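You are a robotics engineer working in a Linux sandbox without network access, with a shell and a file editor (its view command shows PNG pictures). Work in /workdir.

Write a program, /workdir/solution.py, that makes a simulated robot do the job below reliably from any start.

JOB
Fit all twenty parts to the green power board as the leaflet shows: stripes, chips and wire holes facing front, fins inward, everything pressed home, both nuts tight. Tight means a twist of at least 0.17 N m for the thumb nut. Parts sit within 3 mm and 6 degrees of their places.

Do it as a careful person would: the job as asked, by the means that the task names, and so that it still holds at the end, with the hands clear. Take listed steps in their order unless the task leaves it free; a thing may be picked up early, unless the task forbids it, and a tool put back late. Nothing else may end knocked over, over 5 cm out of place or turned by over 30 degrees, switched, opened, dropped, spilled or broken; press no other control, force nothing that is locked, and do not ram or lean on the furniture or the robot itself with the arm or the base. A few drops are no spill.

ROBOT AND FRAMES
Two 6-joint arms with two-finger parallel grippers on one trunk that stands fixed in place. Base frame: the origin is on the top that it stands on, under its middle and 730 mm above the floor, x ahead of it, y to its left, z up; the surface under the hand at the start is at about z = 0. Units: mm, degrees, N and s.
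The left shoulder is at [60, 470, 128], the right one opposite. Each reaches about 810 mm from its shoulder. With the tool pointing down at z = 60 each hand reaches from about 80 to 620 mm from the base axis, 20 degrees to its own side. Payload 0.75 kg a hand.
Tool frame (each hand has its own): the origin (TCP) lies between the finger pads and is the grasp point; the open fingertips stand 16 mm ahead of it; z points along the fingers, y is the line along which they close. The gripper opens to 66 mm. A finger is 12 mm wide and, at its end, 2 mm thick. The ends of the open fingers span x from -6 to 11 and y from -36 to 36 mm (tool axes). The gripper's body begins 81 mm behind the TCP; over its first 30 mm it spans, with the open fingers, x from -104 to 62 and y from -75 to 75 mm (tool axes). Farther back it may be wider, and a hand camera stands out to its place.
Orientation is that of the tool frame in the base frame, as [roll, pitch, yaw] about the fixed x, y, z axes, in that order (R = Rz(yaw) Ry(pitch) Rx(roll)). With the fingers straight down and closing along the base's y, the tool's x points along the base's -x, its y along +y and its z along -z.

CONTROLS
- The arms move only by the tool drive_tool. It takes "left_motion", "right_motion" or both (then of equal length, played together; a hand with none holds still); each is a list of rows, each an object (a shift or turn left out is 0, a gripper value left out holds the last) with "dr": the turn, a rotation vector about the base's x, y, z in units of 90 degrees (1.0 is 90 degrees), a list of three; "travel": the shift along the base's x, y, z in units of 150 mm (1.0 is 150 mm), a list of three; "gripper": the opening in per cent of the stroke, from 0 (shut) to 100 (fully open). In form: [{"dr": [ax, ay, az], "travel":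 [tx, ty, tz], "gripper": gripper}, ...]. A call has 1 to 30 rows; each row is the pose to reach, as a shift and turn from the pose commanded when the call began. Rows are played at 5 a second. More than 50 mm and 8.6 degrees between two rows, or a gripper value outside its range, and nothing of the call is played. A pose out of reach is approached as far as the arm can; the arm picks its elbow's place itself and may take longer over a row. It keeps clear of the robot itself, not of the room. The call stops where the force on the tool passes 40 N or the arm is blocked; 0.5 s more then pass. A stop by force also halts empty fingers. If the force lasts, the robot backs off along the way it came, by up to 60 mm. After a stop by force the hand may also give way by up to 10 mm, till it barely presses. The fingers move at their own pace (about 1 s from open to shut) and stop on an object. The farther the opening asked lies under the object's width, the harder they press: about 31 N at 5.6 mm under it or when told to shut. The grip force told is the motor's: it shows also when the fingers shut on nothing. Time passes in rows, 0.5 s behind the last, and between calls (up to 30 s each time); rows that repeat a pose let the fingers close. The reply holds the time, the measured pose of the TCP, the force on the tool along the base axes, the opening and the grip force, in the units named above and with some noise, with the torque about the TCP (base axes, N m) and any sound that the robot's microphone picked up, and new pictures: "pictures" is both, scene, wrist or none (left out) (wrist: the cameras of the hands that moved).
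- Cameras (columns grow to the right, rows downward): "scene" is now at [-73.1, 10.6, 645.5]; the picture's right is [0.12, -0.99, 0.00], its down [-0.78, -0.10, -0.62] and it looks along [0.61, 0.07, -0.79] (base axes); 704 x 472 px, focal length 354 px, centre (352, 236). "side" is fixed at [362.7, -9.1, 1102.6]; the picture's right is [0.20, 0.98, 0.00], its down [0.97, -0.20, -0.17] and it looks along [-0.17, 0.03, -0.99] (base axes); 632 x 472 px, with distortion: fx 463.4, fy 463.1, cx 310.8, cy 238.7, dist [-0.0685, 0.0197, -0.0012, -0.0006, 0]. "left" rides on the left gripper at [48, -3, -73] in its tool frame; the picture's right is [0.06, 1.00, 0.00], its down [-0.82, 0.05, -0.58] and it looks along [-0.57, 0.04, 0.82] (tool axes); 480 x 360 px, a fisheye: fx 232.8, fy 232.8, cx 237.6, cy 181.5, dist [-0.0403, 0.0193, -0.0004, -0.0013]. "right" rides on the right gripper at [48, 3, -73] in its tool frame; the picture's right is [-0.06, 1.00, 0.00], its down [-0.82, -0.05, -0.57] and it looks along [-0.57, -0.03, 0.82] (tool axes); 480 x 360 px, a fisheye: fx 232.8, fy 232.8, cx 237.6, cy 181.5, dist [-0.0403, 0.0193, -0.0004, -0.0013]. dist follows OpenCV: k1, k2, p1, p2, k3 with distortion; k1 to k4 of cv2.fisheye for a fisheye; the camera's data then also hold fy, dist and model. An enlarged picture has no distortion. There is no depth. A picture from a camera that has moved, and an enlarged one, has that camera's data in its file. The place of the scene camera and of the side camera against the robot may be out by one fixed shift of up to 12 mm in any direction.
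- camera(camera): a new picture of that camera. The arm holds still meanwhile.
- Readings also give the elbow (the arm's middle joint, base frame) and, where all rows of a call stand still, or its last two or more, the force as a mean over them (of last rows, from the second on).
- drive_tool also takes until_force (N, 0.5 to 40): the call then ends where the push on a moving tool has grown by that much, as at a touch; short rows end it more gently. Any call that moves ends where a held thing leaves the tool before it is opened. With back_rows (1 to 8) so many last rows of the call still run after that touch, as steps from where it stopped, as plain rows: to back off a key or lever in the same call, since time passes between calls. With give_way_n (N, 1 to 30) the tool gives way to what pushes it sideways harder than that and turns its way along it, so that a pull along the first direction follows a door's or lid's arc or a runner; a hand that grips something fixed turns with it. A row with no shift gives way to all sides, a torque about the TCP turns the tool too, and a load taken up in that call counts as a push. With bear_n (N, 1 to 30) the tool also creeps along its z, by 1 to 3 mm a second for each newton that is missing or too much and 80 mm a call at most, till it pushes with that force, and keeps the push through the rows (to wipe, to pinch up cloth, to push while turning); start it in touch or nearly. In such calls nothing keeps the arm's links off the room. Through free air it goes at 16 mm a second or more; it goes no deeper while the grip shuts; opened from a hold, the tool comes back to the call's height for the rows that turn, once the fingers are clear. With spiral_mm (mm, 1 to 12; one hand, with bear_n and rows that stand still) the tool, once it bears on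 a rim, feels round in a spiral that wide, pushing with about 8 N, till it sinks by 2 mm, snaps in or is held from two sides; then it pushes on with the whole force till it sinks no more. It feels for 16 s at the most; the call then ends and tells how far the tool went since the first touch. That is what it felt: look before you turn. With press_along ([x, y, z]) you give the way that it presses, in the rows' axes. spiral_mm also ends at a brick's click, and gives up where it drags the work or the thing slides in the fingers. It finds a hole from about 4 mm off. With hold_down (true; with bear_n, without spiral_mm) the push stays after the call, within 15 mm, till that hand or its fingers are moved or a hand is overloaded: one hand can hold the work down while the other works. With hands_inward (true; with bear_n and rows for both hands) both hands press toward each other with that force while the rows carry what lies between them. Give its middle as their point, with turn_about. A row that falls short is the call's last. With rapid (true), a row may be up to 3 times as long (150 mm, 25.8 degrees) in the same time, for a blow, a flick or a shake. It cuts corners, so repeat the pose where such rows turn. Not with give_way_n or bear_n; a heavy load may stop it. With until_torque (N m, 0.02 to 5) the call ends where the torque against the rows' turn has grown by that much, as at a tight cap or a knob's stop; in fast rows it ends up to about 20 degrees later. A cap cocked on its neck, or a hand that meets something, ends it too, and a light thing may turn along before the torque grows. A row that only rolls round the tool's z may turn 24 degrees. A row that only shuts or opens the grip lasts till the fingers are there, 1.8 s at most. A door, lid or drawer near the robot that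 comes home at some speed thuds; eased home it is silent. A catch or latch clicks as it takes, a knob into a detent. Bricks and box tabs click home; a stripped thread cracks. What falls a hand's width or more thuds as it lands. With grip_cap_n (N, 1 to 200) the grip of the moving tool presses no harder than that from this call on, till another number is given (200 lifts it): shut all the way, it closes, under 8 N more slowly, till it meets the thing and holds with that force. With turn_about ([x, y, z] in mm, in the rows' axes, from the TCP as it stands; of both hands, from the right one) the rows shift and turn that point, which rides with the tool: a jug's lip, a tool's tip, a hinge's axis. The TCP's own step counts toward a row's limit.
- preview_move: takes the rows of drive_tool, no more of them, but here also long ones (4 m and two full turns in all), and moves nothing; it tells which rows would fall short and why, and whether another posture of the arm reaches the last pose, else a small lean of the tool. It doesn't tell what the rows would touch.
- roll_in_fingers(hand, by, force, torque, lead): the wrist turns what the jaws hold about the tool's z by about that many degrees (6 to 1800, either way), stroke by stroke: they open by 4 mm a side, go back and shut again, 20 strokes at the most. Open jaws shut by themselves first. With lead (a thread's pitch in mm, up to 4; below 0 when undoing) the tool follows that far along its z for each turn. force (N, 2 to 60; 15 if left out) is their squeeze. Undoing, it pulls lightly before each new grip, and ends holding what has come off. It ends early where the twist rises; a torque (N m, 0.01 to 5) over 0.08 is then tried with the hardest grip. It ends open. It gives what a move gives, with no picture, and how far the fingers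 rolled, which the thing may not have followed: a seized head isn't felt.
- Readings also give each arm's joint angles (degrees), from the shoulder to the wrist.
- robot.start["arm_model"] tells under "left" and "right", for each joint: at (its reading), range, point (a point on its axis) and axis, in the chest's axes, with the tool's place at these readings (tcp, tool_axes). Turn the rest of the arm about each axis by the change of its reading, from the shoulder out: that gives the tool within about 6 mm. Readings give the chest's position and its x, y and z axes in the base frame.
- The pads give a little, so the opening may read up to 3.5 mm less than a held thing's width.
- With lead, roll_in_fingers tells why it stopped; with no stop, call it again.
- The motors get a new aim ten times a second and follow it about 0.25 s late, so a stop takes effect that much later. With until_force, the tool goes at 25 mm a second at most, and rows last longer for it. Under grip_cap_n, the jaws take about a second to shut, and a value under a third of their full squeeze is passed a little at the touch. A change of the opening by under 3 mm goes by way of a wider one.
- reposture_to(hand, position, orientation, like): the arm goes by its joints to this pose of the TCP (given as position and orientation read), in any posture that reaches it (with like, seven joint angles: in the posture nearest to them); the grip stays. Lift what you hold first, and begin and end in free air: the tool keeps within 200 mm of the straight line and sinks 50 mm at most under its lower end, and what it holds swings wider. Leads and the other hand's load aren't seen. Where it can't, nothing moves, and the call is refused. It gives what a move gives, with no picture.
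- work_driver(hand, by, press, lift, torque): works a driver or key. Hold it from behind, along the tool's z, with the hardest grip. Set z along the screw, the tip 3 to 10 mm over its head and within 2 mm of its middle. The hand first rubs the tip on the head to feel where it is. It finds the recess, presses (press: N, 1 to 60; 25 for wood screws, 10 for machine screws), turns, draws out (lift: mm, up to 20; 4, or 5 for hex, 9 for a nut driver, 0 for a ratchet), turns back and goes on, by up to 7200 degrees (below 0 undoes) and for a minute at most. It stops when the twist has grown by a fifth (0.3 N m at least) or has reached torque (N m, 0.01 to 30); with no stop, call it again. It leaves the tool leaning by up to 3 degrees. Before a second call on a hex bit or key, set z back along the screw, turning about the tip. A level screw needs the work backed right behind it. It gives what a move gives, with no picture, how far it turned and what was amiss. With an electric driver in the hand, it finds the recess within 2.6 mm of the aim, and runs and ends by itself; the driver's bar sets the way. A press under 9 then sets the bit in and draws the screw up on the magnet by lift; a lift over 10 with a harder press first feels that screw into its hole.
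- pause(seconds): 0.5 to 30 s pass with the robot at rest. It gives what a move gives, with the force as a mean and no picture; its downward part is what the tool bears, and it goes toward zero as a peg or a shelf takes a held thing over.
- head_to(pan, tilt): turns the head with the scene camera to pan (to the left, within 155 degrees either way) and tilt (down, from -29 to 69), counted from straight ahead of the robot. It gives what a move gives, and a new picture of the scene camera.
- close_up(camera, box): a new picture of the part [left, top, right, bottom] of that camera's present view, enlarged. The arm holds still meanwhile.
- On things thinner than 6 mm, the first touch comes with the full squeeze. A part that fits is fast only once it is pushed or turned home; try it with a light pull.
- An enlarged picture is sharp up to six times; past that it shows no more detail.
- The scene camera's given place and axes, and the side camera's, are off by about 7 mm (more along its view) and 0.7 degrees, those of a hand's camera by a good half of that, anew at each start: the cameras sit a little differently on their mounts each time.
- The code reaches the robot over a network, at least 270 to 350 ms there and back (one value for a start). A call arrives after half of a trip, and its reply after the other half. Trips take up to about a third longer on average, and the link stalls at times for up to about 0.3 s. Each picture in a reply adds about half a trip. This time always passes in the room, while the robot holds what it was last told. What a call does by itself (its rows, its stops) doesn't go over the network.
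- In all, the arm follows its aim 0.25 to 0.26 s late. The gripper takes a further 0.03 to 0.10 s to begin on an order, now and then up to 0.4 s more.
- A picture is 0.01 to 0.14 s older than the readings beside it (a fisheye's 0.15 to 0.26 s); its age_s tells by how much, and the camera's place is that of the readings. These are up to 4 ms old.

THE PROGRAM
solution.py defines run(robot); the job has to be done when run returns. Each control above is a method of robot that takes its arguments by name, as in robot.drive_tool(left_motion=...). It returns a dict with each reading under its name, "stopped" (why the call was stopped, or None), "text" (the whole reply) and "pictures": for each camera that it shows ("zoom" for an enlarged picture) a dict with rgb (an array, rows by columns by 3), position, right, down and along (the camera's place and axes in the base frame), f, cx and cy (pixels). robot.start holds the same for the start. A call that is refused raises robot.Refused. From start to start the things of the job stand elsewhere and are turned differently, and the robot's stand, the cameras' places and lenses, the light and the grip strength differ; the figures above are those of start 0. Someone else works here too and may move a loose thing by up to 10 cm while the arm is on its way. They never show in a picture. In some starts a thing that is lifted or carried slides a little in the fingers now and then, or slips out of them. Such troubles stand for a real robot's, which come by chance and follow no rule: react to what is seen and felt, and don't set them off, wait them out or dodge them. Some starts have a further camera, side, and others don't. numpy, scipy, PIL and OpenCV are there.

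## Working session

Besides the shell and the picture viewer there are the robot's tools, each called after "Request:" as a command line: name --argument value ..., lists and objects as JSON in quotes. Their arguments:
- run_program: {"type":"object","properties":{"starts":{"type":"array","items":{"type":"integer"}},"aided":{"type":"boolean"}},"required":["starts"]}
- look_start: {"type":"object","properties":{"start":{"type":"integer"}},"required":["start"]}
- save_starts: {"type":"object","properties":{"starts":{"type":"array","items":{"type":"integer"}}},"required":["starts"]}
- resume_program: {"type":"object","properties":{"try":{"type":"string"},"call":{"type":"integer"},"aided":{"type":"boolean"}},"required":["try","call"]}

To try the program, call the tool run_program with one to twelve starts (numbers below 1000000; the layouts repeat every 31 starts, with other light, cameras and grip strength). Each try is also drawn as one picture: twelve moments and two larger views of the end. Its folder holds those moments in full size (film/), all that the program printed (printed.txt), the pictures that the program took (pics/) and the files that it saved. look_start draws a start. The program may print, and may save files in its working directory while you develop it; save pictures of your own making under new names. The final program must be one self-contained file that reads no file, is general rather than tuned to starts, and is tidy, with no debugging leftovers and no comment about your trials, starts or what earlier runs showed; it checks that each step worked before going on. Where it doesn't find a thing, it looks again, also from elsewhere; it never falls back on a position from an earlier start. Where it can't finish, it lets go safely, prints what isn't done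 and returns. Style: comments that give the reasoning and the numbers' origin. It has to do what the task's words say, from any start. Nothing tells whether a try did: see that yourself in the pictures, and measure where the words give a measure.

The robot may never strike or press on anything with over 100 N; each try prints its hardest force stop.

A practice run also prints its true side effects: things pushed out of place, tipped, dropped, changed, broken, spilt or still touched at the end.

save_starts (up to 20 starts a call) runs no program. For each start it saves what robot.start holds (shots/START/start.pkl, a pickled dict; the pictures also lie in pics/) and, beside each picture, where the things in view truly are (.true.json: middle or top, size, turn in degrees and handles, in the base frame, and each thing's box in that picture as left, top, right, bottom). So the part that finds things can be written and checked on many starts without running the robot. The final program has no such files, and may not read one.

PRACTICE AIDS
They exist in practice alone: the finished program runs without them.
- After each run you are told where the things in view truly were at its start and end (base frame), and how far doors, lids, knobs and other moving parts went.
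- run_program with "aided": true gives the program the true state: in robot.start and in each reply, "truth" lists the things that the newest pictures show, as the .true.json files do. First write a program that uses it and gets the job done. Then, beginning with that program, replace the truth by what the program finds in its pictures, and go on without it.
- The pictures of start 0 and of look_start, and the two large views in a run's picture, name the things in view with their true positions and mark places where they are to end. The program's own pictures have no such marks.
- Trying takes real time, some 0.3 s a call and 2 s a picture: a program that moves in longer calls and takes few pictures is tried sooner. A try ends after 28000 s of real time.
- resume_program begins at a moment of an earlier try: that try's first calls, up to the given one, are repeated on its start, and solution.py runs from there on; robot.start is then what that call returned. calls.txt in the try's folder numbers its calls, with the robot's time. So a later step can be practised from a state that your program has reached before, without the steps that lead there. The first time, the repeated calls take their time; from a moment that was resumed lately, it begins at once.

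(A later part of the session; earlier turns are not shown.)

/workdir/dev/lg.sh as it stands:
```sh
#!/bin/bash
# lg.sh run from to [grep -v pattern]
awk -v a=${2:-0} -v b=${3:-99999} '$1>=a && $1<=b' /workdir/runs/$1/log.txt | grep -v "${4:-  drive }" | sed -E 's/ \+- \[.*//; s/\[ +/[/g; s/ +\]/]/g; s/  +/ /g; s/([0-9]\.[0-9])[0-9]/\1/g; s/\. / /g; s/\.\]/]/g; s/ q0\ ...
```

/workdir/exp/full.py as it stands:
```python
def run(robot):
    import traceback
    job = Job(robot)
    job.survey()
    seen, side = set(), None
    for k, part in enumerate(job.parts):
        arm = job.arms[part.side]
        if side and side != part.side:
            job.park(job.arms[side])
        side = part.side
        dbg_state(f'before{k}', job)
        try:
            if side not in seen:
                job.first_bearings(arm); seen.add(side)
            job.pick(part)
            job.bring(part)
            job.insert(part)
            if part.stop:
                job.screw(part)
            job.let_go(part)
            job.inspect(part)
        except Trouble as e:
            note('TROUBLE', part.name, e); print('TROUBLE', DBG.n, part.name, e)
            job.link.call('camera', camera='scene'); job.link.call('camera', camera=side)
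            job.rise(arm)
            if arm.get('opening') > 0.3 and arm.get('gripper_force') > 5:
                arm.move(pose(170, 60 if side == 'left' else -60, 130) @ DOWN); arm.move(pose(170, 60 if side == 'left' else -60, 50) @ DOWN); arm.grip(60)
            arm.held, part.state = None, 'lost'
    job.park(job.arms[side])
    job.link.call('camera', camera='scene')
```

```bash
cd /workdir; grep " X " runs/027_start2/log.txt | sed -E 's/\[ +/[/g; s/ +\]/]/g; s/  +/ /g; s/\. / /g' | cut -c1-420
```

```text
2 6s X right joints [44.83 9.07 103.83 110.67 49.39 59.06] off [-3.1 1 -0.7 0.1 -0.41 -0.44] None
3 9s X left joints [30.5 -2.93 118.77 103.93 62.76 150.33] off [0 -1.5 -0.8 0.4 -0.2 0.5] None
4 9s X opposite crossed every row is in reach
6 12s X left joints [30.57 -2.76 118.92 104.28 62.68 60.73] off [-2.9 -0.6 -0.4 0 -0.37 -0.34] None
7 12s X opposite parallel every row is in reach
8 12s X from above, same closing 110 it found no way there; nothing moved
8 12s X from above, same closing 160 it found no way there; nothing moved
8 12s X from above, same closing 220 it found no way there; nothing moved
8 12s X from above, crossed 110 it found no way there; nothing moved
8 12s X from above, crossed 160 it found no way there; nothing moved
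8 12s X from above, crossed 220 it found no way there; nothing moved
12 21s X left joints [-5.78 -10.72 94.29 0.31 98.41 -5.88] off [-2.6 -1.5 12.2 0.5 1.9 0.09] None
13 24s X right joints [-5.74 -10.46 93.88 0.39 98.78 -5.72] off [-3.2 1.9 11.3 -0.6 2.1 0.01] None
25 29s X 0 -30 [18 -3 141 15 70 20.] 5 every row is in reach
26 29s X 0 -15 [25 -14 147 10 60 29.] 5 every row is in reach
27 29s X 0 0 [36 -25 154 0 51 47.] 5 right hand would fall short: row 5 (row 5: the arm would meet the robot's body; short by 11.0 mm and 0.0 degrees; no clear posture reaches the last pose from here; it does with the tool turned by [-15.0, 3.0, 0.0] degrees about th
28 29s X 0 15 [55 -32 160 -18 48 77.] 5 right hand would fall short: row 5 (row 5: the arm would meet the robot's body; short by 32.0 mm and 0.0 degrees; no clear posture reaches the last pose from here; it does with the tool turned by [-29.0, 5.0, -8.0] degrees about t
29 29s X 0 30 [79 -30 164 -39 53 115.] 6 right hand would fall short: row 6 (row 6: the arm would meet the robot's body; short by 44.0 mm and 0.0 degrees; no clear posture reaches the last pose from here)
30 29s X 90 -30 [54 -2 140 -13 70 -18.] 7 every row is in reach
31 29s X 90 -15 [48 -14 147 -9 60 -26.] 7 every row is in reach
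32 29s X 90 0 [38 -25 154 -0 51 -42.] 7 right hand would fall short: row 7 (row 7: the arm would meet the robot's body; short by 4.0 mm and 0.0 degrees; no clear posture reaches the last pose from here; it does with the tool turned by [-15.0, 3.0, 0.0] degrees about the
33 29s X 90 15 [20 -33 160 18 47 -71.] 7 right hand would fall short: row 7 (row 7: the arm would meet the robot's body; short by 26.0 mm and 0.0 degrees; no clear posture reaches the last pose from here; it does with the tool turned by [-30.0, 5.0, 0.0] degrees about th
34 29s X 90 30 [-4 -33 165 39 52 -110.] 7 right hand would fall short: row 7 (row 7: the arm would meet the robot's body; short by 39.0 mm and 0.0 degrees; no clear posture reaches the last pose from here)
35 29s X 180 -30 [81 -30 164 -39 53 -63.] 11 right hand would fall short: row 11 (row 11: the arm would meet the robot's body; short by 47.0 mm and 0.0 degrees; no clear posture reaches the last pose from here)
36 29s X 180 -15 [57 -32 160 -19 48 -101.] 11 right hand would fall short: row 11 (row 11: the arm would meet the robot's body; short by 38.0 mm and 0.0 degrees; no clear posture reaches the last pose from here; it does with the tool turned by [-29.0, 5.0, -8.0] degrees about
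37 29s X 180 0 [38 -26 154 -0 52 -132.] 10 right hand would fall short: row 10 (row 10: the arm would meet the robot's body; short by 21.0 mm and 0.0 degrees; no clear posture reaches the last pose from here; it does with the tool turned by [-15.0, 3.0, 0.0] degrees about 
38 29s X 180 15 [26 -16 148 10 60 -150.] 11 every row is in reach
39 29s X 180 30 [18 -4 141 15 70 -160.] 11 every row is in reach
40 29s X 270 -30 [-7 -32 166 39 52 67.] 8 right hand would fall short: row 8 (row 8: the arm would meet the robot's body; short by 45.0 mm and 0.0 degrees; no clear posture reaches the last pose from here)
41 29s X 270 -15 [18 -34 161 18 47 107.] 8 right hand would fall short: row 8 (row 8: the arm would meet the robot's body; short by 34.0 mm and 0.0 degrees; no clear posture reaches the last pose from here; it does with the tool turned by [-30.0, 5.0, 0.0] degrees about th
42 29s X 270 0 [36 -26 154 0 52 137.] 8 right hand would fall short: row 8 (row 8: the arm would meet the robot's body; short by 17.0 mm and 0.0 degrees; no clear posture reaches the last pose from here; it does with the tool turned by [3.0, 15.0, 0.0] degrees about the
43 29s X 270 15 [47 -15 147 -9 61 153.] 8 every row is in reach
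44 29s X 270 30 [54 -3 140 -13 71 162.] 8 every row is in reach
```

```bash
cd /workdir; W=110 dev/lg.sh 024_start7 158 208 "moved\|  drive \|repos\|fit " | head -32; W=110 dev/lg.sh 024_start9 650 699 "moved\|  drive \|repos\|fit " | head -34
```

```text
158 234s hold [0.5 -0.0 -0.6 -0.3 0.8 -0.2]
161 240s sink [1.0 0.4 7.3 0.2 -0.2 -0.0] [0.3 1.5 15.6]
162 241s sink [1.3 1.3 7.2 0.5 -0.5 -0.1] [0.9 -1.1 18.7]
163 251s SPIRAL [-0.9 0.7 -0.2 0.6 -0.7 -0.0]
164 252s sink [-0.9 0.4 4.9 0.1 -0.2 0.0] [-6.3 -9.2 -5.9]
165 254s pressed 15 [-0.9 0.4 5.1 -0.0 -0.5 0.0] [3.1 8.7 -0.7] snap
167 256s hold [0.4 -0.0 -0.6 -0.2 0.3 -0.1]
167 256s SEATED [-0.7 -0.3 6.2 -0.5 -1.1 -0.0] snappop
167 256s RETRY
170 258s hold [0.4 -0.0 -0.4 -0.2 0.8 -0.1]
176 265s hold [0.5 -0.0 -0.7 -0.2 0.4 -0.1]
181 273s sink [-0.7 1.4 8.0 0.3 0.1 -0.0] [-0.3 1.1 7.8]
182 274s sink [-0.7 0.5 6.1 0.2 -0.0 0.0] [-2.1 -2.2 10.2]
183 280s SPIRAL [-0.6 0.7 0.4 0.4 -0.2 0.1]
184 281s sink [-0.5 0.3 2.0 0.1 -0.1 0.1] [-3.3 -5.5 -10.5]
185 283s pressed 15 [-0.5 0.3 2.1 0.0 -0.0 0.1] [4.5 8.2 -1.8] snap
187 285s hold [0.6 -0.0 -1.0 -0.1 0.3 -0.0]
187 285s SEATED [-0.7 -0.2 3.1 -0.2 -0.2 -0.1] snap
187 285s RETRY
190 288s hold [0.5 -0.0 -0.8 -0.1 0.4 -0.1]
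194 292s hold [0.5 -0.0 -0.6 -0.2 0.7 -0.0]
197 297s sink [-0.3 1.4 7.4 0.2 -0.1 0.1] [-1.2 -3 6.3]
198 299s sink [-0.3 0.8 6.4 0.1 -0.0 0.0] [-0.8 -2.8 13]
199 308s SPIRAL [-0.3 0.5 1.2 -0.4 -0.3 -0.6]
200 309s sink [-0.2 0.3 1.4 -0.2 0.1 -0.0] [2 3.4 -11.1]
201 311s pressed 15 [-0.2 -0.1 1.7 -0.4 0.1 0.1] [2.5 3.9 -7.1] 
202 313s pressed 22.5 [-0.2 -0.3 1.4 -0.6 -0.0 0.4] [4.1 8.0 -1.0] 
203 315s pressed 30 [-0.2 -0.4 1.2 -0.8 -0.3 0.6] [7.0 13.8 8.3] 
205 318s hold [0.6 -0.0 -1.0 -0.2 0.2 -0.0]
205 318s SEATED [-0.3 -0.6 3.3 -0.8 -0.7 0.8] 
205 318s RETRY
208 320s hold [0.5 -0.0 -0.8 -0.2 0.4 -0.1]
652 980s hold [-0.1 -0.0 -0.1 0.0 -0.3 1.0]
655 982s hold [-0.2 -0.0 -0.1 0.2 -0.4 1.1]
659 989s sink [0.2 -0.5 6.8 -0.2 -0.2 -0.0] [0.7 -0.9 8.5]
660 990s sink [0.2 -0.2 5.1 -0.4 -0.3 -0.2] [1.1 0.3 11.4]
661 994s SPIRAL [0.9 -1.1 2 -0.9 -0.5 -0.3]
662 995s sink [0.6 -1.2 6.4 -0.4 -0.5 -0.1] [-5.9 7.6 -3.4]
663 997s pressed 15 [1.3 -1.1 7.4 -0.3 -0.5 -0.2] [0.3 -0.0 4.5] snappop
665 998s hold [-0.0 -0.0 -0.1 0.1 0.9 0.9]
665 998s SEATED [0.9 -0.5 7.6 0.8 0.0 -0.1] snappop
665 998s RETRY
668 1000s hold [-0.0 -0.0 -0.1 0.1 1.0 1.0]
672 1004s hold [-0.0 -0.0 -0.1 0.1 0.9 0.9]
675 1010s sink [0.1 0.3 6 -0.2 -0.3 -0.1] [2.8 -2.2 8.5]
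676 1011s sink [0.1 0.2 4.3 -0.3 -0.3 -0.1] [1 0.9 12]
677 1014s SPIRAL [0.0 0.2 2.3 -0.2 -0.3 -0.1]
678 1015s sink [0.0 0.1 2.5 -0.1 -0.2 -0.2] [-4.2 7.4 -9.8]
679 1017s pressed 15 [0.0 0.2 2.2 -0.2 -0.3 -0.2] [3.6 -4.7 7.6] snap
681 1019s hold [0.2 0.0 -0.2 -0.1 1.7 1.0]
681 1019s SEATED [-0.1 0.8 2.4 0.7 -0.3 -0.8] snap
681 1019s RETRY
684 1021s hold [-0.0 -0.0 -0.1 0.1 1.0 0.9]
688 1025s hold [0.0 -0.1 -0.2 0.1 1.1 1.0]
690 1029s sink [0.4 -0.0 6.5 -0.2 -0.0 -0.3] [1.9 -3.1 9.6]
691 1030s sink [0.3 -0.1 5.8 -0.2 -0.0 -0.3] [0.8 0.5 12.2]
692 1035s SPIRAL [0.5 -0.7 2.7 -0.4 -0.3 -0.2]
693 1036s sink [0.0 -0.8 5.1 -0.2 0.0 -0.3] [-4.3 5.6 -8.3]
694 1038s pressed 15 [0.0 -0.7 5.1 -0.3 0.1 -0.5] [-0.6 0.5 -0.2] snap
696 1039s hold [0.0 -0.0 -0.1 0.2 2.0 0.9]
696 1039s SEATED [-0.2 -0.3 6.4 0.4 0.7 -0.9] snap
696 1039s RETRY
699 1042s hold [0.1 -0.0 -0.2 0.1 2.1 0.9]
699 1042s TROUBLE striped capacitor 4 would not go in
```

```bash
cd /workdir; for s in 0 1 2 3 4 5 6 7 8 9 10 11; do echo -n "s$s "; awk '/GRIP fuse/{f=1} /GRIP ring/{f=0} f' runs/024_start$s/log.txt | grep -E " sink | pressed |SEATED|RESULT" | sed -E 's/^[0-9]+ [0-9]+s +//; s/\[ +/[/g; s/  +/ /g' | awk '{z=($1=="pressed")?$5:($1=="RESULT"?$6:$4); printf "%s%s:%s%s ", substr($1,1,2), ($1=="pressed"?$2:""), z, ($0~/snap/?"*":"")} END{print ""}'; done
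```

```text
s0 si:4.81 si:2.92 si:2.72 pr15:1.04* SE:0.67* RE:0.7 
s1 si:2.58 si:1.27 si:1.41 pr15:-0.75 pr22.5:-2.9 pr30:-4.33 SE:-1.42 RE:1.78 
s2 si:5.7 si:4.08 si:3.86 pr15:2.26 pr22.5:0.68* SE:0.72* RE:-0.13 
s3 si:5.18 si:2.43 si:2.23 si:2.25 pr15:0.43* SE:0.45* RE:0.86 
s4 si:5.19 si:4.4 si:4.19 pr15:2.59 pr22.5:0.92* SE:0.85* RE:-0.07 
s5 si:5.41 si:3.22 si:3.02 pr15:2.12 pr22.5:0.12* SE:0.21* RE:0.71 
s6 si:7.75 si:1.99 si:1.46 si:1.47 pr15:0.59 pr22.5:-1.97 pr30:-2.94 SE:-0.63 RE:0.38 
s7 si:5.38 si:3.55 si:3.36 pr15:3.09 pr22.5:-0.01* SE:0.26* RE:0.74 
s8 si:5.86 si:2.32 si:2.41 si:2.42 pr15:1.1 pr22.5:-1.14 pr30:-1.54 SE:-0.53 RE:-0.14 
s9 si:5.13 si:3.42 si:3.12 pr15:1.07* SE:0.84* RE:1.39 
s10 si:6.29 si:3.91 si:3.05 pr15:1.12 pr22.5:-0.13 pr30:-1.42* SE:-0.98* RE:-0.39 
s11 si:5.02 si:3.81 si:3.11 pr15:2.71 pr22.5:1.79 pr30:-4.36* SE:-5.07* RE:0.43 
```

```bash
cd /workdir; for s in 1 6 8 0; do awk '/GRIP fuse/{f=1} /GRIP ring/{f=0} f' runs/024_start$s/log.txt | grep -E " sink | pressed |SEATED|RESULT|  hold|heard" | sed -E 's/\[ +/[/g; s/  +/ /g; s/([0-9]\.[0-9])[0-9]/\1/g' | cut -c1-120 | tail -n +2; echo; done
```

```text
221 363s hold [-2.8 -0.4 3.0 0.0 0.1 -0.0]
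223 368s sink [-0.2 -0.3 2.5 0.3 -0.1 0.1] [-0.5 -2.3 2.1]
224 369s sink [-0.6 -0.7 1.2 0.2 -0. 0.0] [-2.6 -5. 0.9]
225 370s sink [0.3 0.2 1.4 0.3 -0.2 0.0] [-4.6 -10.4 -1.1]
226 373s pressed 15 [0.5 0.0 -0.7 0.3 -0.3 0.1] [4.9 11.5 13.5] 
227 375s pressed 22.5 [0.6 -0.4 -2.9 0.4 -0.6 0.1] [5.9 13.8 18.2] 
228 377s pressed 30 [0.7 -1.3 -4.3 0.3 -0.9 0.3] [6.6 13.4 22.5] 
230 380s hold [-3.4 -0.3 0.4 0.0 -0.9 -0.2 ]
230 380s SEATED [0.1 -1.6 -1.4 1.3 -0.9 0.3] 
233 384s RESULT fuse q0.9 [-0.3 0.5 1.7 0.0 0.0 0.3 ]

220 316s hold [-1.4 0.2 3.6 0.3 1.3 -0.4]
222 320s sink [0.4 0.9 7.7 0.1 0. 0.2] [-0.3 0.7 2.6]
223 321s sink [-0.2 1.1 1.9 0.3 0.0 0.3 ] [0. 0.9 7.6]
224 322s sink [-0.2 1.2 1.4 0.3 -0.1 0.3] [0. 2.4 10.6]
225 324s sink [-0.2 1.2 1.4 0.4 -0.1 0.3] [-0.7 1.9 7. ]
226 325s pressed 15 [-0.3 1.1 0.5 0.5 -0.0 0.4] [3.3 7.8 10.2] 
227 327s pressed 22.5 [-0.1 0.3 -1.9 0.7 0.0 0.5] [5.1 11.4 15.4] 
228 329s pressed 30 [-0.2 -0.2 -2.9 1.0 0.0 0.6 ] [4.8 12.2 22.7] 
230 332s hold [-1.3 0.2 1.2 0.2 0.4 -0.1]
230 332s SEATED [-0.1 -0.6 -0.6 2.1 0.2 0.4] 
233 336s RESULT fuse q1.0 [-0.0 -0.7 0.3 -0.0 -0.0 0.2]

221 310s hold [-2.8 -0.2 2.6 0.1 1.0 -0.4]
223 314s sink [-0.1 0.4 5.8 0.1 -0.0 -0. ] [0.5 3. 2.4]
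224 315s sink [0.3 0.4 2.3 0.3 -0.2 -0.0] [0.9 3.5 11. ]
225 316s sink [0.3 0.5 2.4 0.2 -0.2 0.1] [-2.8 -6.6 1.3]
226 318s sink [0.3 0.5 2.4 0.2 -0.1 0.0] [-0.5 -1.7 5.4]
227 319s pressed 15 [0.2 0.4 1.1 0.3 -0.2 0.1] [5.6 10.2 13.3] 
228 321s pressed 22.5 [0.2 -0.6 -1.1 0.4 -0.4 0.2] [7.1 12.6 15.7 ] 
229 323s pressed 30 [0.2 -1.1 -1.5 0.6 -0.5 0.4] [6.2 11.7 24.2] 
231 326s hold [-2.5 -0.2 1.8 0.2 1.6 -0.6]
231 326s SEATED [0.4 -1.6 -0.5 0.1 -0.6 0.5] 
234 330s RESULT fuse q1.0 [0.0 -1.1 -0.1 -0.1 -0.0 0.0]

221 312s hold [-0.8 -0.0 -0.9 -0.0 -0.4 -0.2]
226 320s sink [0.3 -0.9 4.8 0.0 -0.0 -0.0] [1.1 1.6 5.9]
227 321s sink [0.1 -0.6 2.9 0.3 -0.2 -0.0] [1.4 2.4 11.3]
228 323s sink [0.2 -0.5 2.7 0.3 -0.2 -0.0] [-4. -10.6 3.9]
229 324s drive r 5 [279.3, -39.8, 44.5] F [4.8, 7.9, 8.9] o 8.8 31.4 heard=snap
229 324s pressed 15 [0.0 -0.9 1.0 0.3 -0.1 -0.1] [6.0 7.9 9.3] snap
231 327s hold [-0.9 -0.3 -0.9 -0.1 -0.2 -1.9]
231 327s SEATED [0.4 -1.0 0.6 0.2 -0.0 1.4] snap
234 330s RESULT fuse q0.9 [-0.0 -0.1 0.7 0.0 0.0 -0.0]
```

```bash
cd /workdir; ls; wc -l src/*.py exp/full.py build.py; cat src/a_geo.py
```

```text
build.py
dev
exp
mont.py
pics
runs
shots
solution.py
src
src_v1
src_v2
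src_v3
start0
tmp
  164 src/a_geo.py
  226 src/b_see.py
  190 src/c_models.py
  323 src/d_arm.py
   61 src/e_kit.py
  310 src/f_job.py
   30 src/z_dbg.py
   30 exp/full.py
   30 build.py
 1364 total
import functools
import itertools

import cv2
import numpy as np
from scipy.spatial import ConvexHull
from scipy.spatial.distance import cdist
from scipy.spatial.transform import Rotation


# ------------------------------------------------------------------------------------------------
# Poses are 4 x 4 matrices, in millimetres. Angles are in degrees unless a name says otherwise.
# ------------------------------------------------------------------------------------------------

def pose(x=0.0, y=0.0, z=0.0, yaw=0.0, pitch=0.0, roll=0.0):
    T = np.eye(4)
    T[:3, :3] = Rotation.from_euler('xyz', [roll, pitch, yaw], degrees=True).as_matrix()
    T[:3, 3] = x, y, z
    return T


def step(d):
    """The pose of a shift d[:3] and a rotation vector d[3:]."""
    T = np.eye(4)
    T[:3, :3] = Rotation.from_rotvec(d[3:], degrees=True).as_matrix()
    T[:3, 3] = d[:3]
    return T


def unstep(T):
    return np.r_[T[:3, 3], Rotation.from_matrix(T[:3, :3]).as_rotvec(degrees=True)]


def apply(T, points):
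    return np.asarray(points) @ T[:3, :3].T + T[:3, 3]


def yaw_of(T):
    return np.degrees(np.arctan2(T[1, 0], T[0, 0]))


def tilt_of(T):
    return np.degrees(np.arccos(min(1.0, T[2, 2])))


def wrap(angle, period=360.0):
    return (angle + period / 2) % period - period / 2


inv = np.linalg.inv
norm = np.linalg.norm


# ------------------------------------------------------------------------------------------------
# Things are modelled as coloured convex solids; prints and holes are very flat solids on top.
# ------------------------------------------------------------------------------------------------

class Solid:
    """The convex hull of some points. One that isn't `traced` only hides what lies behind it."""

    def __init__(self, points, colour, traced=True):
        self.points, self.colour, self.traced = np.asarray(points, float), colour, traced

    def moved(self, T):
        return Solid(apply(T, self.points), self.colour, self.traced)


def box(x, y, z, colour, bevel=0.0, traced=True):
    """A box over three ranges (a number r stands for -r to r), its edges cut off by `bevel`."""
    spans = np.array([(-s, s) if np.isscalar(s) else s for s in (x, y, z)], float)
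    middle, half = spans.mean(1), np.abs(spans[:, 1] - spans[:, 0]) / 2
    corners = np.array(list(itertools.product((-1, 1), repeat=3)))
    cuts = 1 - np.eye(3) if bevel else np.zeros((1, 3))
    return Solid(np.vstack([middle + corners * (half - bevel * c) for c in cuts]), colour, traced)


def arc(radius, z, start=0.0, end=360.0, sides=48):
    a = np.radians(np.linspace(start, end, sides, endpoint=end - start < 360))
    return np.c_[radius * np.cos(a), radius * np.sin(a), np.full(sides, z)]


def turned(profile, colour, traced=True, **kw):
    """A body of revolution about z, from (radius, z) pairs."""
    return Solid(np.vstack([arc(r, z, **kw) for r, z in profile]), colour, traced)


def flat(outline, colour, layer=1):
    """A print on a level face: a pyramid so low that only its rim shows as an edge."""
    rim = np.asarray(outline, float) + (0, 0, 0.004 * layer)
    return Solid(np.vstack([rim, rim.mean(0) + (0, 0, 0.003)]), colour)


def disc(x, y, z, radius, colour, layer=1):
    return flat(arc(radius, z, sides=32) + (x, y, 0), colour, layer)


def patch(x, y, z, half_x, half_y, colour, layer=1):
    return flat([(x + i * half_x, y + j * half_y, z) for i in (-1, 1) for j in (-1, 1)], colour, layer)


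class Shape:
    """Solids joined to one rigid thing, with the tables that rays and edge tracing need."""

    def __init__(self, solids):
        self.solids = solids
        self.points = np.vstack([s.points for s in solids])
        self.colours = np.array([s.colour for s in solids], float)
        self.centres = np.array([(s.points.min(0) + s.points.max(0)) / 2 for s in solids])
        self.radii = np.array([norm(s.points - c, axis=1).max() for s, c in zip(solids, self.centres)])
        self.planes, ends, faces, first = [], [np.zeros((0, 2), int)], [np.zeros((0, 2, 3))], 0
        for solid in solids:
            hull = ConvexHull(solid.points)
            self.planes.append(hull.equations[np.unique(hull.equations.round(6), axis=0, return_index=True)[1]])
            i, k = np.nonzero(hull.neighbors > np.arange(len(hull.neighbors))[:, None])
            normals = np.stack([hull.equations[i, :3], hull.equations[hull.neighbors[i, k], :3]], 1)
            real = solid.traced & ((normals[:, 0] * normals[:, 1]).sum(1) < 0.9999)
            ends.append(first + np.c_[hull.simplices[i, (k + 1) % 3], hull.simplices[i, (k + 2) % 3]][real])
            faces.append(normals[real])
            first += len(solid.points)
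        self.ends, self.faces = np.vstack(ends), np.vstack(faces)
        self.sharp = (self.faces[:, 0] * self.faces[:, 1]).sum(1) < np.cos(np.radians(25))

    def blank(self):
        """The same thing without edges to trace."""
        return Shape([Solid(s.points, s.colour, False) for s in self.solids])


def cast(things, origin, rays):
    """Distance, colour and index of the first of `things`, (shape, pose) pairs, on each unit ray."""
    distance = np.full(len(rays), np.inf)
    colour, which = np.full((len(rays), 3), np.nan), np.full(len(rays), -1)
    for index, (shape, T) in enumerate(things):
        o, d = apply(inv(T), origin), rays @ T[:3, :3]
        centres = shape.centres - o
        passes = (centres ** 2).sum(1)[:, None] - (centres @ d.T) ** 2 < shape.radii[:, None] ** 2
        for k in np.nonzero(passes.any(1))[0]:
            near, planes = np.nonzero(passes[k])[0], shape.planes[k]
            slope = d[near] @ planes[:, :3].T
            t = -(planes[:, :3] @ o + planes[:, 3]) / np.where(slope == 0, 1e-12, slope)
            enter, leave = np.where(slope < 0, t, 0).max(1), np.where(slope >= 0, t, np.inf).min(1)
            hit = (enter < leave) & (enter < distance[near])
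            distance[near[hit]], colour[near[hit]], which[near[hit]] = enter[hit], shape.colours[k], index
    return distance, colour, which


def gap(points, things):
    """The least distance of the points from `things`, rather too small than too large."""
    least = 30.0
    for shape, T in things:
        local = apply(inv(T), points)
        for k in np.nonzero(cdist(shape.centres, local).min(1) < shape.radii + least)[0]:
            planes, own = shape.planes[k], shape.solids[k].points
            from_box = norm(local - np.clip(local, own.min(0), own.max(0)), axis=1)
            from_faces = (local @ planes[:, :3].T + planes[:, 3]).max(1)
            least = min(least, np.where(from_box > 0, np.maximum(from_box, from_faces), from_faces).min())
    return least


def skin(solids, parts=7):
    """Points spread over the faces of the solids."""
    shares = np.array([(i, j, parts - i - j) for i in range(parts + 1) for j in range(parts + 1 - i)]) / parts
    points = [(shares @ s.points[ConvexHull(s.points).simplices]).reshape(-1, 3) for s in solids]
    return np.unique(np.vstack(points).round(1), axis=0)
```

```bash
cd /workdir; cat src/b_see.py
```

```text
# ------------------------------------------------------------------------------------------------
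# Finding modelled things in pictures
# ------------------------------------------------------------------------------------------------

def camera_pose(picture):
    T = np.eye(4)
    T[:3, :3] = Rotation.from_matrix(np.array([picture[k] for k in ('right', 'down', 'along')]).T).as_matrix()
    T[:3, 3] = picture['position']
    return T


class View:
    """A picture without distortion, and the pose that its camera is taken to have."""

    def __init__(self, picture, T):
        self.rgb = cv2.GaussianBlur(picture['rgb'].astype(np.float32), (0, 0), 0.7)
        self.f, self.centre, self.T = picture['f'], np.array([picture['cx'], picture['cy']]), T
        self.size = np.array(self.rgb.shape[1::-1])
        self.raw = picture['rgb']  #DBG

    def project(self, points):
        p = apply(inv(self.T), points)
        return self.f * p[..., :2] / np.maximum(p[..., 2:], 1.0) + self.centre

    def rays(self, pixels):
        d = np.c_[(pixels - self.centre) / self.f, np.ones(len(pixels))] @ self.T[:3, :3].T
        return d / norm(d, axis=1)[:, None]

    def holds(self, pixels, margin=3):
        return ((pixels > margin) & (pixels < self.size - margin)).all(-1)

    def read(self, pixels):
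        """Colours at a two-dimensional array of places; a pixel's middle lies at .5."""
        return cv2.remap(self.rgb, (pixels - 0.5).astype(np.float32), None, cv2.INTER_CUBIC,
                         borderMode=cv2.BORDER_REPLICATE)


def tint(rgb):
    """Log colour, with brightness counting little: it changes with shade, the hue hardly does."""
    logs = np.log(np.maximum(rgb, 0) + 12)
    return logs - 0.6 * logs.mean(-1, keepdims=True)


class Trace:
    """Points on the edges of `things` that the view should show, and the edges found near them."""

    def __init__(self, view, things, others, spacing=4.0, most=900):
        self.view = view
        eye, ends, self.source = view.T[:3, 3], [], []
        for shape, T in things:
            towards = apply(inv(T), eye) - shape.points[shape.ends[:, 0]]
            lit = (shape.faces * towards[:, None]).sum(2) > 0
            shown = shape.ends[(lit[:, 0] != lit[:, 1]) | (shape.sharp & lit.all(1))]
            ends.append(apply(T, shape.points)[shown])
            self.source.append(shown)
        ends = np.vstack(ends)
        depth = apply(inv(view.T), ends.mean(1))[:, 2]
        pixels = view.project(ends)
        seen = (depth > 20) & (pixels.max(1) > 0).all(1) & (pixels.min(1) < view.size).all(1)
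        across = np.cross(ends[:, 1] - ends[:, 0], (ends.mean(1) - eye) / norm(ends.mean(1) - eye, axis=1)[:, None])
        lengths = np.r_[0, np.cumsum(seen * norm(across, axis=1) * view.f / np.maximum(depth, 20))]
        marks = np.arange(spacing / 2, lengths[-1], spacing)
        edge = np.searchsorted(lengths, marks) - 1
        share = (marks - lengths[edge]) / (lengths[edge + 1] - lengths[edge])
        direction = ends[edge, 1] - ends[edge, 0]
        points = ends[edge, 0] + share[:, None] * direction
        pixels = view.project(points)
        along = view.project(points + 1e-3 * direction) - pixels
        normals = along[:, ::-1] * (1, -1) / np.maximum(norm(along, axis=1), 1e-12)[:, None]
        keep = np.nonzero(view.holds(pixels))[0]
        sides = np.vstack([pixels[keep] + s * normals[keep] for s in (0, -1, 1)])
        distance, colour, _ = cast(things + others, eye, view.rays(sides))
        free = np.nonzero(distance[:len(keep)] > norm(points[keep] - eye, axis=1) - 0.3)[0]
        free = free[np.linspace(0, len(free) - 1, min(most, len(free))).astype(int)]
        keep, colour = keep[free], colour.reshape(3, -1, 3)[:, free]
        self.points, self.pixels, self.normals = points[keep], pixels[keep], normals[keep]
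        self.edge, self.share = edge[keep], share[keep]
        self.contrast = tint(colour[2]) - tint(colour[1])

    def slopes(self, pivot):
        """How far each point moves across its edge, in pixels, per unit of a step made at `pivot`."""
        local = apply(inv(pivot), self.points)
        moved = [self.view.project(apply(pivot @ step(0.01 * e), local)) for e in np.eye(6)]
        return np.stack([((m - self.pixels) * self.normals).sum(1) / 0.01 for m in moved], 1)

    def measure(self, reach, folds=True):
        """Offsets and weights of the likeliest edges within `reach` pixels of each point.

        Folds within one colour are faint and would be drawn to a stronger edge next to them, so
        they are of use only once the pose is nearly right.
        """
        s = np.arange(-reach - 3, reach + 4.0)
        line = self.pixels[:, None] + s[:, None] * self.normals[:, None]
        aside = self.normals[:, None, ::-1] * (1, -1)
        rgb = sum(self.view.read(line + t * aside) for t in (-1.5, 0, 1.5)) / 3
        rise = norm(rgb[:, 3:-1] - rgb[:, 1:-3], axis=2)
        left, mid, right = rise[:, :-2], rise[:, 1:-1], rise[:, 2:]
        peak = (mid > left) & (mid >= right) & self.view.holds(line[:, 3:-3], 1)
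        offset = s[3:-3] + 0.5 * (left - right) / np.minimum(left - 2 * mid + right, -1e-6)
        strength = (mid / (rgb[:, 3:-3].mean(2) + 40)) ** 2
        # An edge between two known colours has to change the right way; a fold may change either way.
        change = tint(rgb[:, 5:-1]) - tint(rgb[:, 1:-5])
        contrast = np.nan_to_num(self.contrast)[:, None]
        agree = (change * contrast).sum(2) / (norm(change, axis=2) * norm(contrast, axis=2) + 1e-6)
        known = norm(contrast, axis=2) > 0.05
        self.sure = known[:, 0] | np.isnan(self.contrast[:, 0])
        trust = np.where(known, np.clip(0.35 + 0.8 * agree, 0.03, 1), np.where(self.sure[:, None], 0.7, 0.3 * folds))
        weight = peak * trust * strength / (strength + 0.12 ** 2)
        best = np.argsort(-weight, axis=1)[:, :5 + int(reach) // 8]
        return np.take_along_axis(offset * peak, best, 1), np.take_along_axis(weight, best, 1)


def match(slopes, offsets, weights, blur, starts, stiffness, centre):
    """Moves each of the steps `starts` to where the edges agree best; gives them and their scores.

    Each point is drawn to the found edges within about `blur` pixels; a spring of the given
    stiffness ties the step to `centre`. Neighbouring points err together, so they count a fraction.
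    """
    steps, count = starts, 0.3
    for _ in range(4):
        gap = offsets - (steps @ slopes.T)[..., None]
        pull = weights * np.exp(-0.5 * (gap / blur) ** 2)
        total = pull.sum(2) + 0.15
        hold = count * pull.sum(2) / total / blur ** 2
        information = np.einsum('hn,ni,nj->hij', hold, slopes, slopes, optimize=True) + stiffness
        force = count * ((pull * gap).sum(2) / total / blur ** 2) @ slopes - (steps - centre) @ stiffness
        steps = steps + np.linalg.solve(information, force[..., None])[..., 0]
    spring = 0.5 * np.einsum('hi,ij,hj->h', steps - centre, stiffness, steps - centre)
    return steps, count * np.log(total / 0.15).sum(1) - spring, information


class Fit:
    """Shifts and turns `things` as one until their edges lie on those in the views.

    `sigma` is how far they may be off, as a step (mm, degrees) made at the pose `pivot`. The result
    has `move` (to multiply their poses with), `step`, `error` (its standard deviations), `count`
    (the edge points in view) and `quality` (the share of them that the picture bears out).
    """

    def __init__(self, views, things, others, pivot, sigma):
        sigma = np.array(sigma, float)
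        stiffness = np.diag(sigma ** -2.0)
        self.step, self.error, self.move = np.zeros(6), sigma, np.eye(4)
        self.count = self.quality = self.score = 0
        random = np.random.default_rng(0)
        for stage in range(4):
            moved = [(shape, self.move @ T) for shape, T in things]
            self.traces = [Trace(view, moved, others, most=(350, 500, 900, 900)[stage]) for view in views]
            self.traces = [t for t in self.traces if len(t.points) > 8]
            if not self.traces:
                return
            slopes = np.vstack([t.slopes(self.move @ pivot) for t in self.traces])
            width = (1.0, 0.25, 0.0, 0.0)[stage]
            doubt = np.percentile(norm(slopes * sigma, axis=1), 80) * width
            found = [t.measure(int(np.clip(2.5 * doubt, 5, 90)), folds=stage == 3) for t in self.traces]
            offsets, weights = (np.vstack(f) for f in zip(*found))
            steps, blur = np.zeros((1, 6)), max(doubt / 4, (1.5, 1.5, 1.5, 0.9)[stage])
            if width:
                # Try many steps drawn from the doubt, and follow the most promising ones.
                steps = np.vstack([steps, random.normal(size=(1500, 6)) * sigma * width])
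                grid = np.arange(-100, 101.0)
                table = (weights[:, None] * np.exp(-0.5 * ((offsets[:, None] - grid[:, None]) / blur) ** 2)).sum(2)
                at = np.clip((steps @ slopes.T).round().astype(int) + 100, 0, 200)
                scores = np.log(table + 0.15)[np.arange(len(slopes)), at].sum(1)
                steps = steps[np.r_[0, np.argsort(-scores)[:24]]]
            while True:
                steps, scores, information = match(slopes, offsets, weights, blur, steps, stiffness, -self.step)
                best = np.argsort(-scores)[:max(4, len(steps) * 2 // 3)]
                steps, scores, information = steps[best], scores[best], information[best]
                if blur <= (2.5, 1.2, 0.8, 0.6)[stage]:
                    break
                blur *= 0.65
            self.step = unstep(step(self.step) @ step(steps[0]))
            self.move = pivot @ step(self.step) @ inv(pivot)
        sure = np.concatenate([t.sure for t in self.traces])
        gap = offsets - (slopes @ steps[0])[:, None]
        self.borne = (weights * (np.abs(gap) < 1.2)).max(1) > 0.25
        self.count, self.quality = sure.sum(), self.borne[sure].sum() / max(sure.sum(), 1)
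        self.error, self.score = np.sqrt(np.diag(inv(information[0]))), scores[0]


def find(view, things, pivot, reach, yaws, grain, ground=(), cover=()):
    """Rough search for `things` within `reach` of `pivot`, turned about it by any of `yaws`.

    The picture is redrawn as seen from above on the plane of the pivot, at `grain` mm a pixel, and
    compared by colour with the model drawn the same way, on a rim of `ground`; what `cover` hides is
    left out. Gives (misfit, move) pairs, the best first.
    """
    eye, origin = view.T[:3, 3], pivot[:3, 3]
    corners = np.vstack([apply(T, shape.points) for shape, T in things])
    cast_down = eye + (corners - eye) * ((origin[2] - eye[2]) / (corners[:, 2:] - eye[2]))
    half = min(int(norm(cast_down - origin, axis=1).max() / grain) + 4, 80)
    shift = int(reach / grain)

    def plane(n):
        x, y = np.mgrid[-n:n + 1, -n:n + 1] * grain
        return origin + np.stack([x, y, 0 * x], -1)

    pixels = view.project(plane(half + shift))
    hidden = cast(cover, eye, view.rays(pixels.reshape(-1, 2)))[2].reshape(pixels.shape[:2]) >= 0
    seen = cv2.erode((view.holds(pixels) & ~hidden).astype(np.float32), np.ones((3, 3)))
    image = cv2.GaussianBlur(tint(view.read(pixels)), (0, 0), 0.6) * seen[..., None]
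    rays = plane(half).reshape(-1, 3) - eye
    rays /= norm(rays, axis=1)[:, None]
    results = []
    for yaw in yaws:
        turn = pose(*origin, yaw) @ pose(*-origin)
        _, colour, which = cast([(shape, turn @ T) for shape, T in things] + list(ground), eye, rays)
        mask = ((which >= 0) & (which < len(things))).reshape(2 * half + 1, -1).astype(np.float32)
        if ground:
            mask = cv2.dilate(mask, np.ones((7, 7))) * (which >= 0).reshape(mask.shape)
        model = (np.nan_to_num(tint(colour)).reshape(*mask.shape, 3) * mask[..., None]).astype(np.float32)

        def total(a, b):
            return cv2.matchTemplate(a.astype(np.float32), b.astype(np.float32), cv2.TM_CCORR)

        # Mean squared difference over the pixels in view, less most of what a colour cast explains.
        count = total(seen, mask)
        square = total((image ** 2).sum(2), mask) - 2 * total(image, model) + total(seen, (model ** 2).sum(2))
        count_safe = np.maximum(count, 1)
        bias = sum((total(image[..., c], mask) - total(seen, model[..., c])) ** 2 for c in range(3))
        misfit = (square - 0.7 * bias / count_safe) / count_safe
        misfit[count < max(0.6 * count.max(), 1)] = np.inf
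        i, j = np.unravel_index(np.argmin(misfit), misfit.shape)
        results.append((misfit[i, j], pose((i - shift) * grain, (j - shift) * grain) @ turn))
    return sorted(results, key=lambda r: r[0])
```

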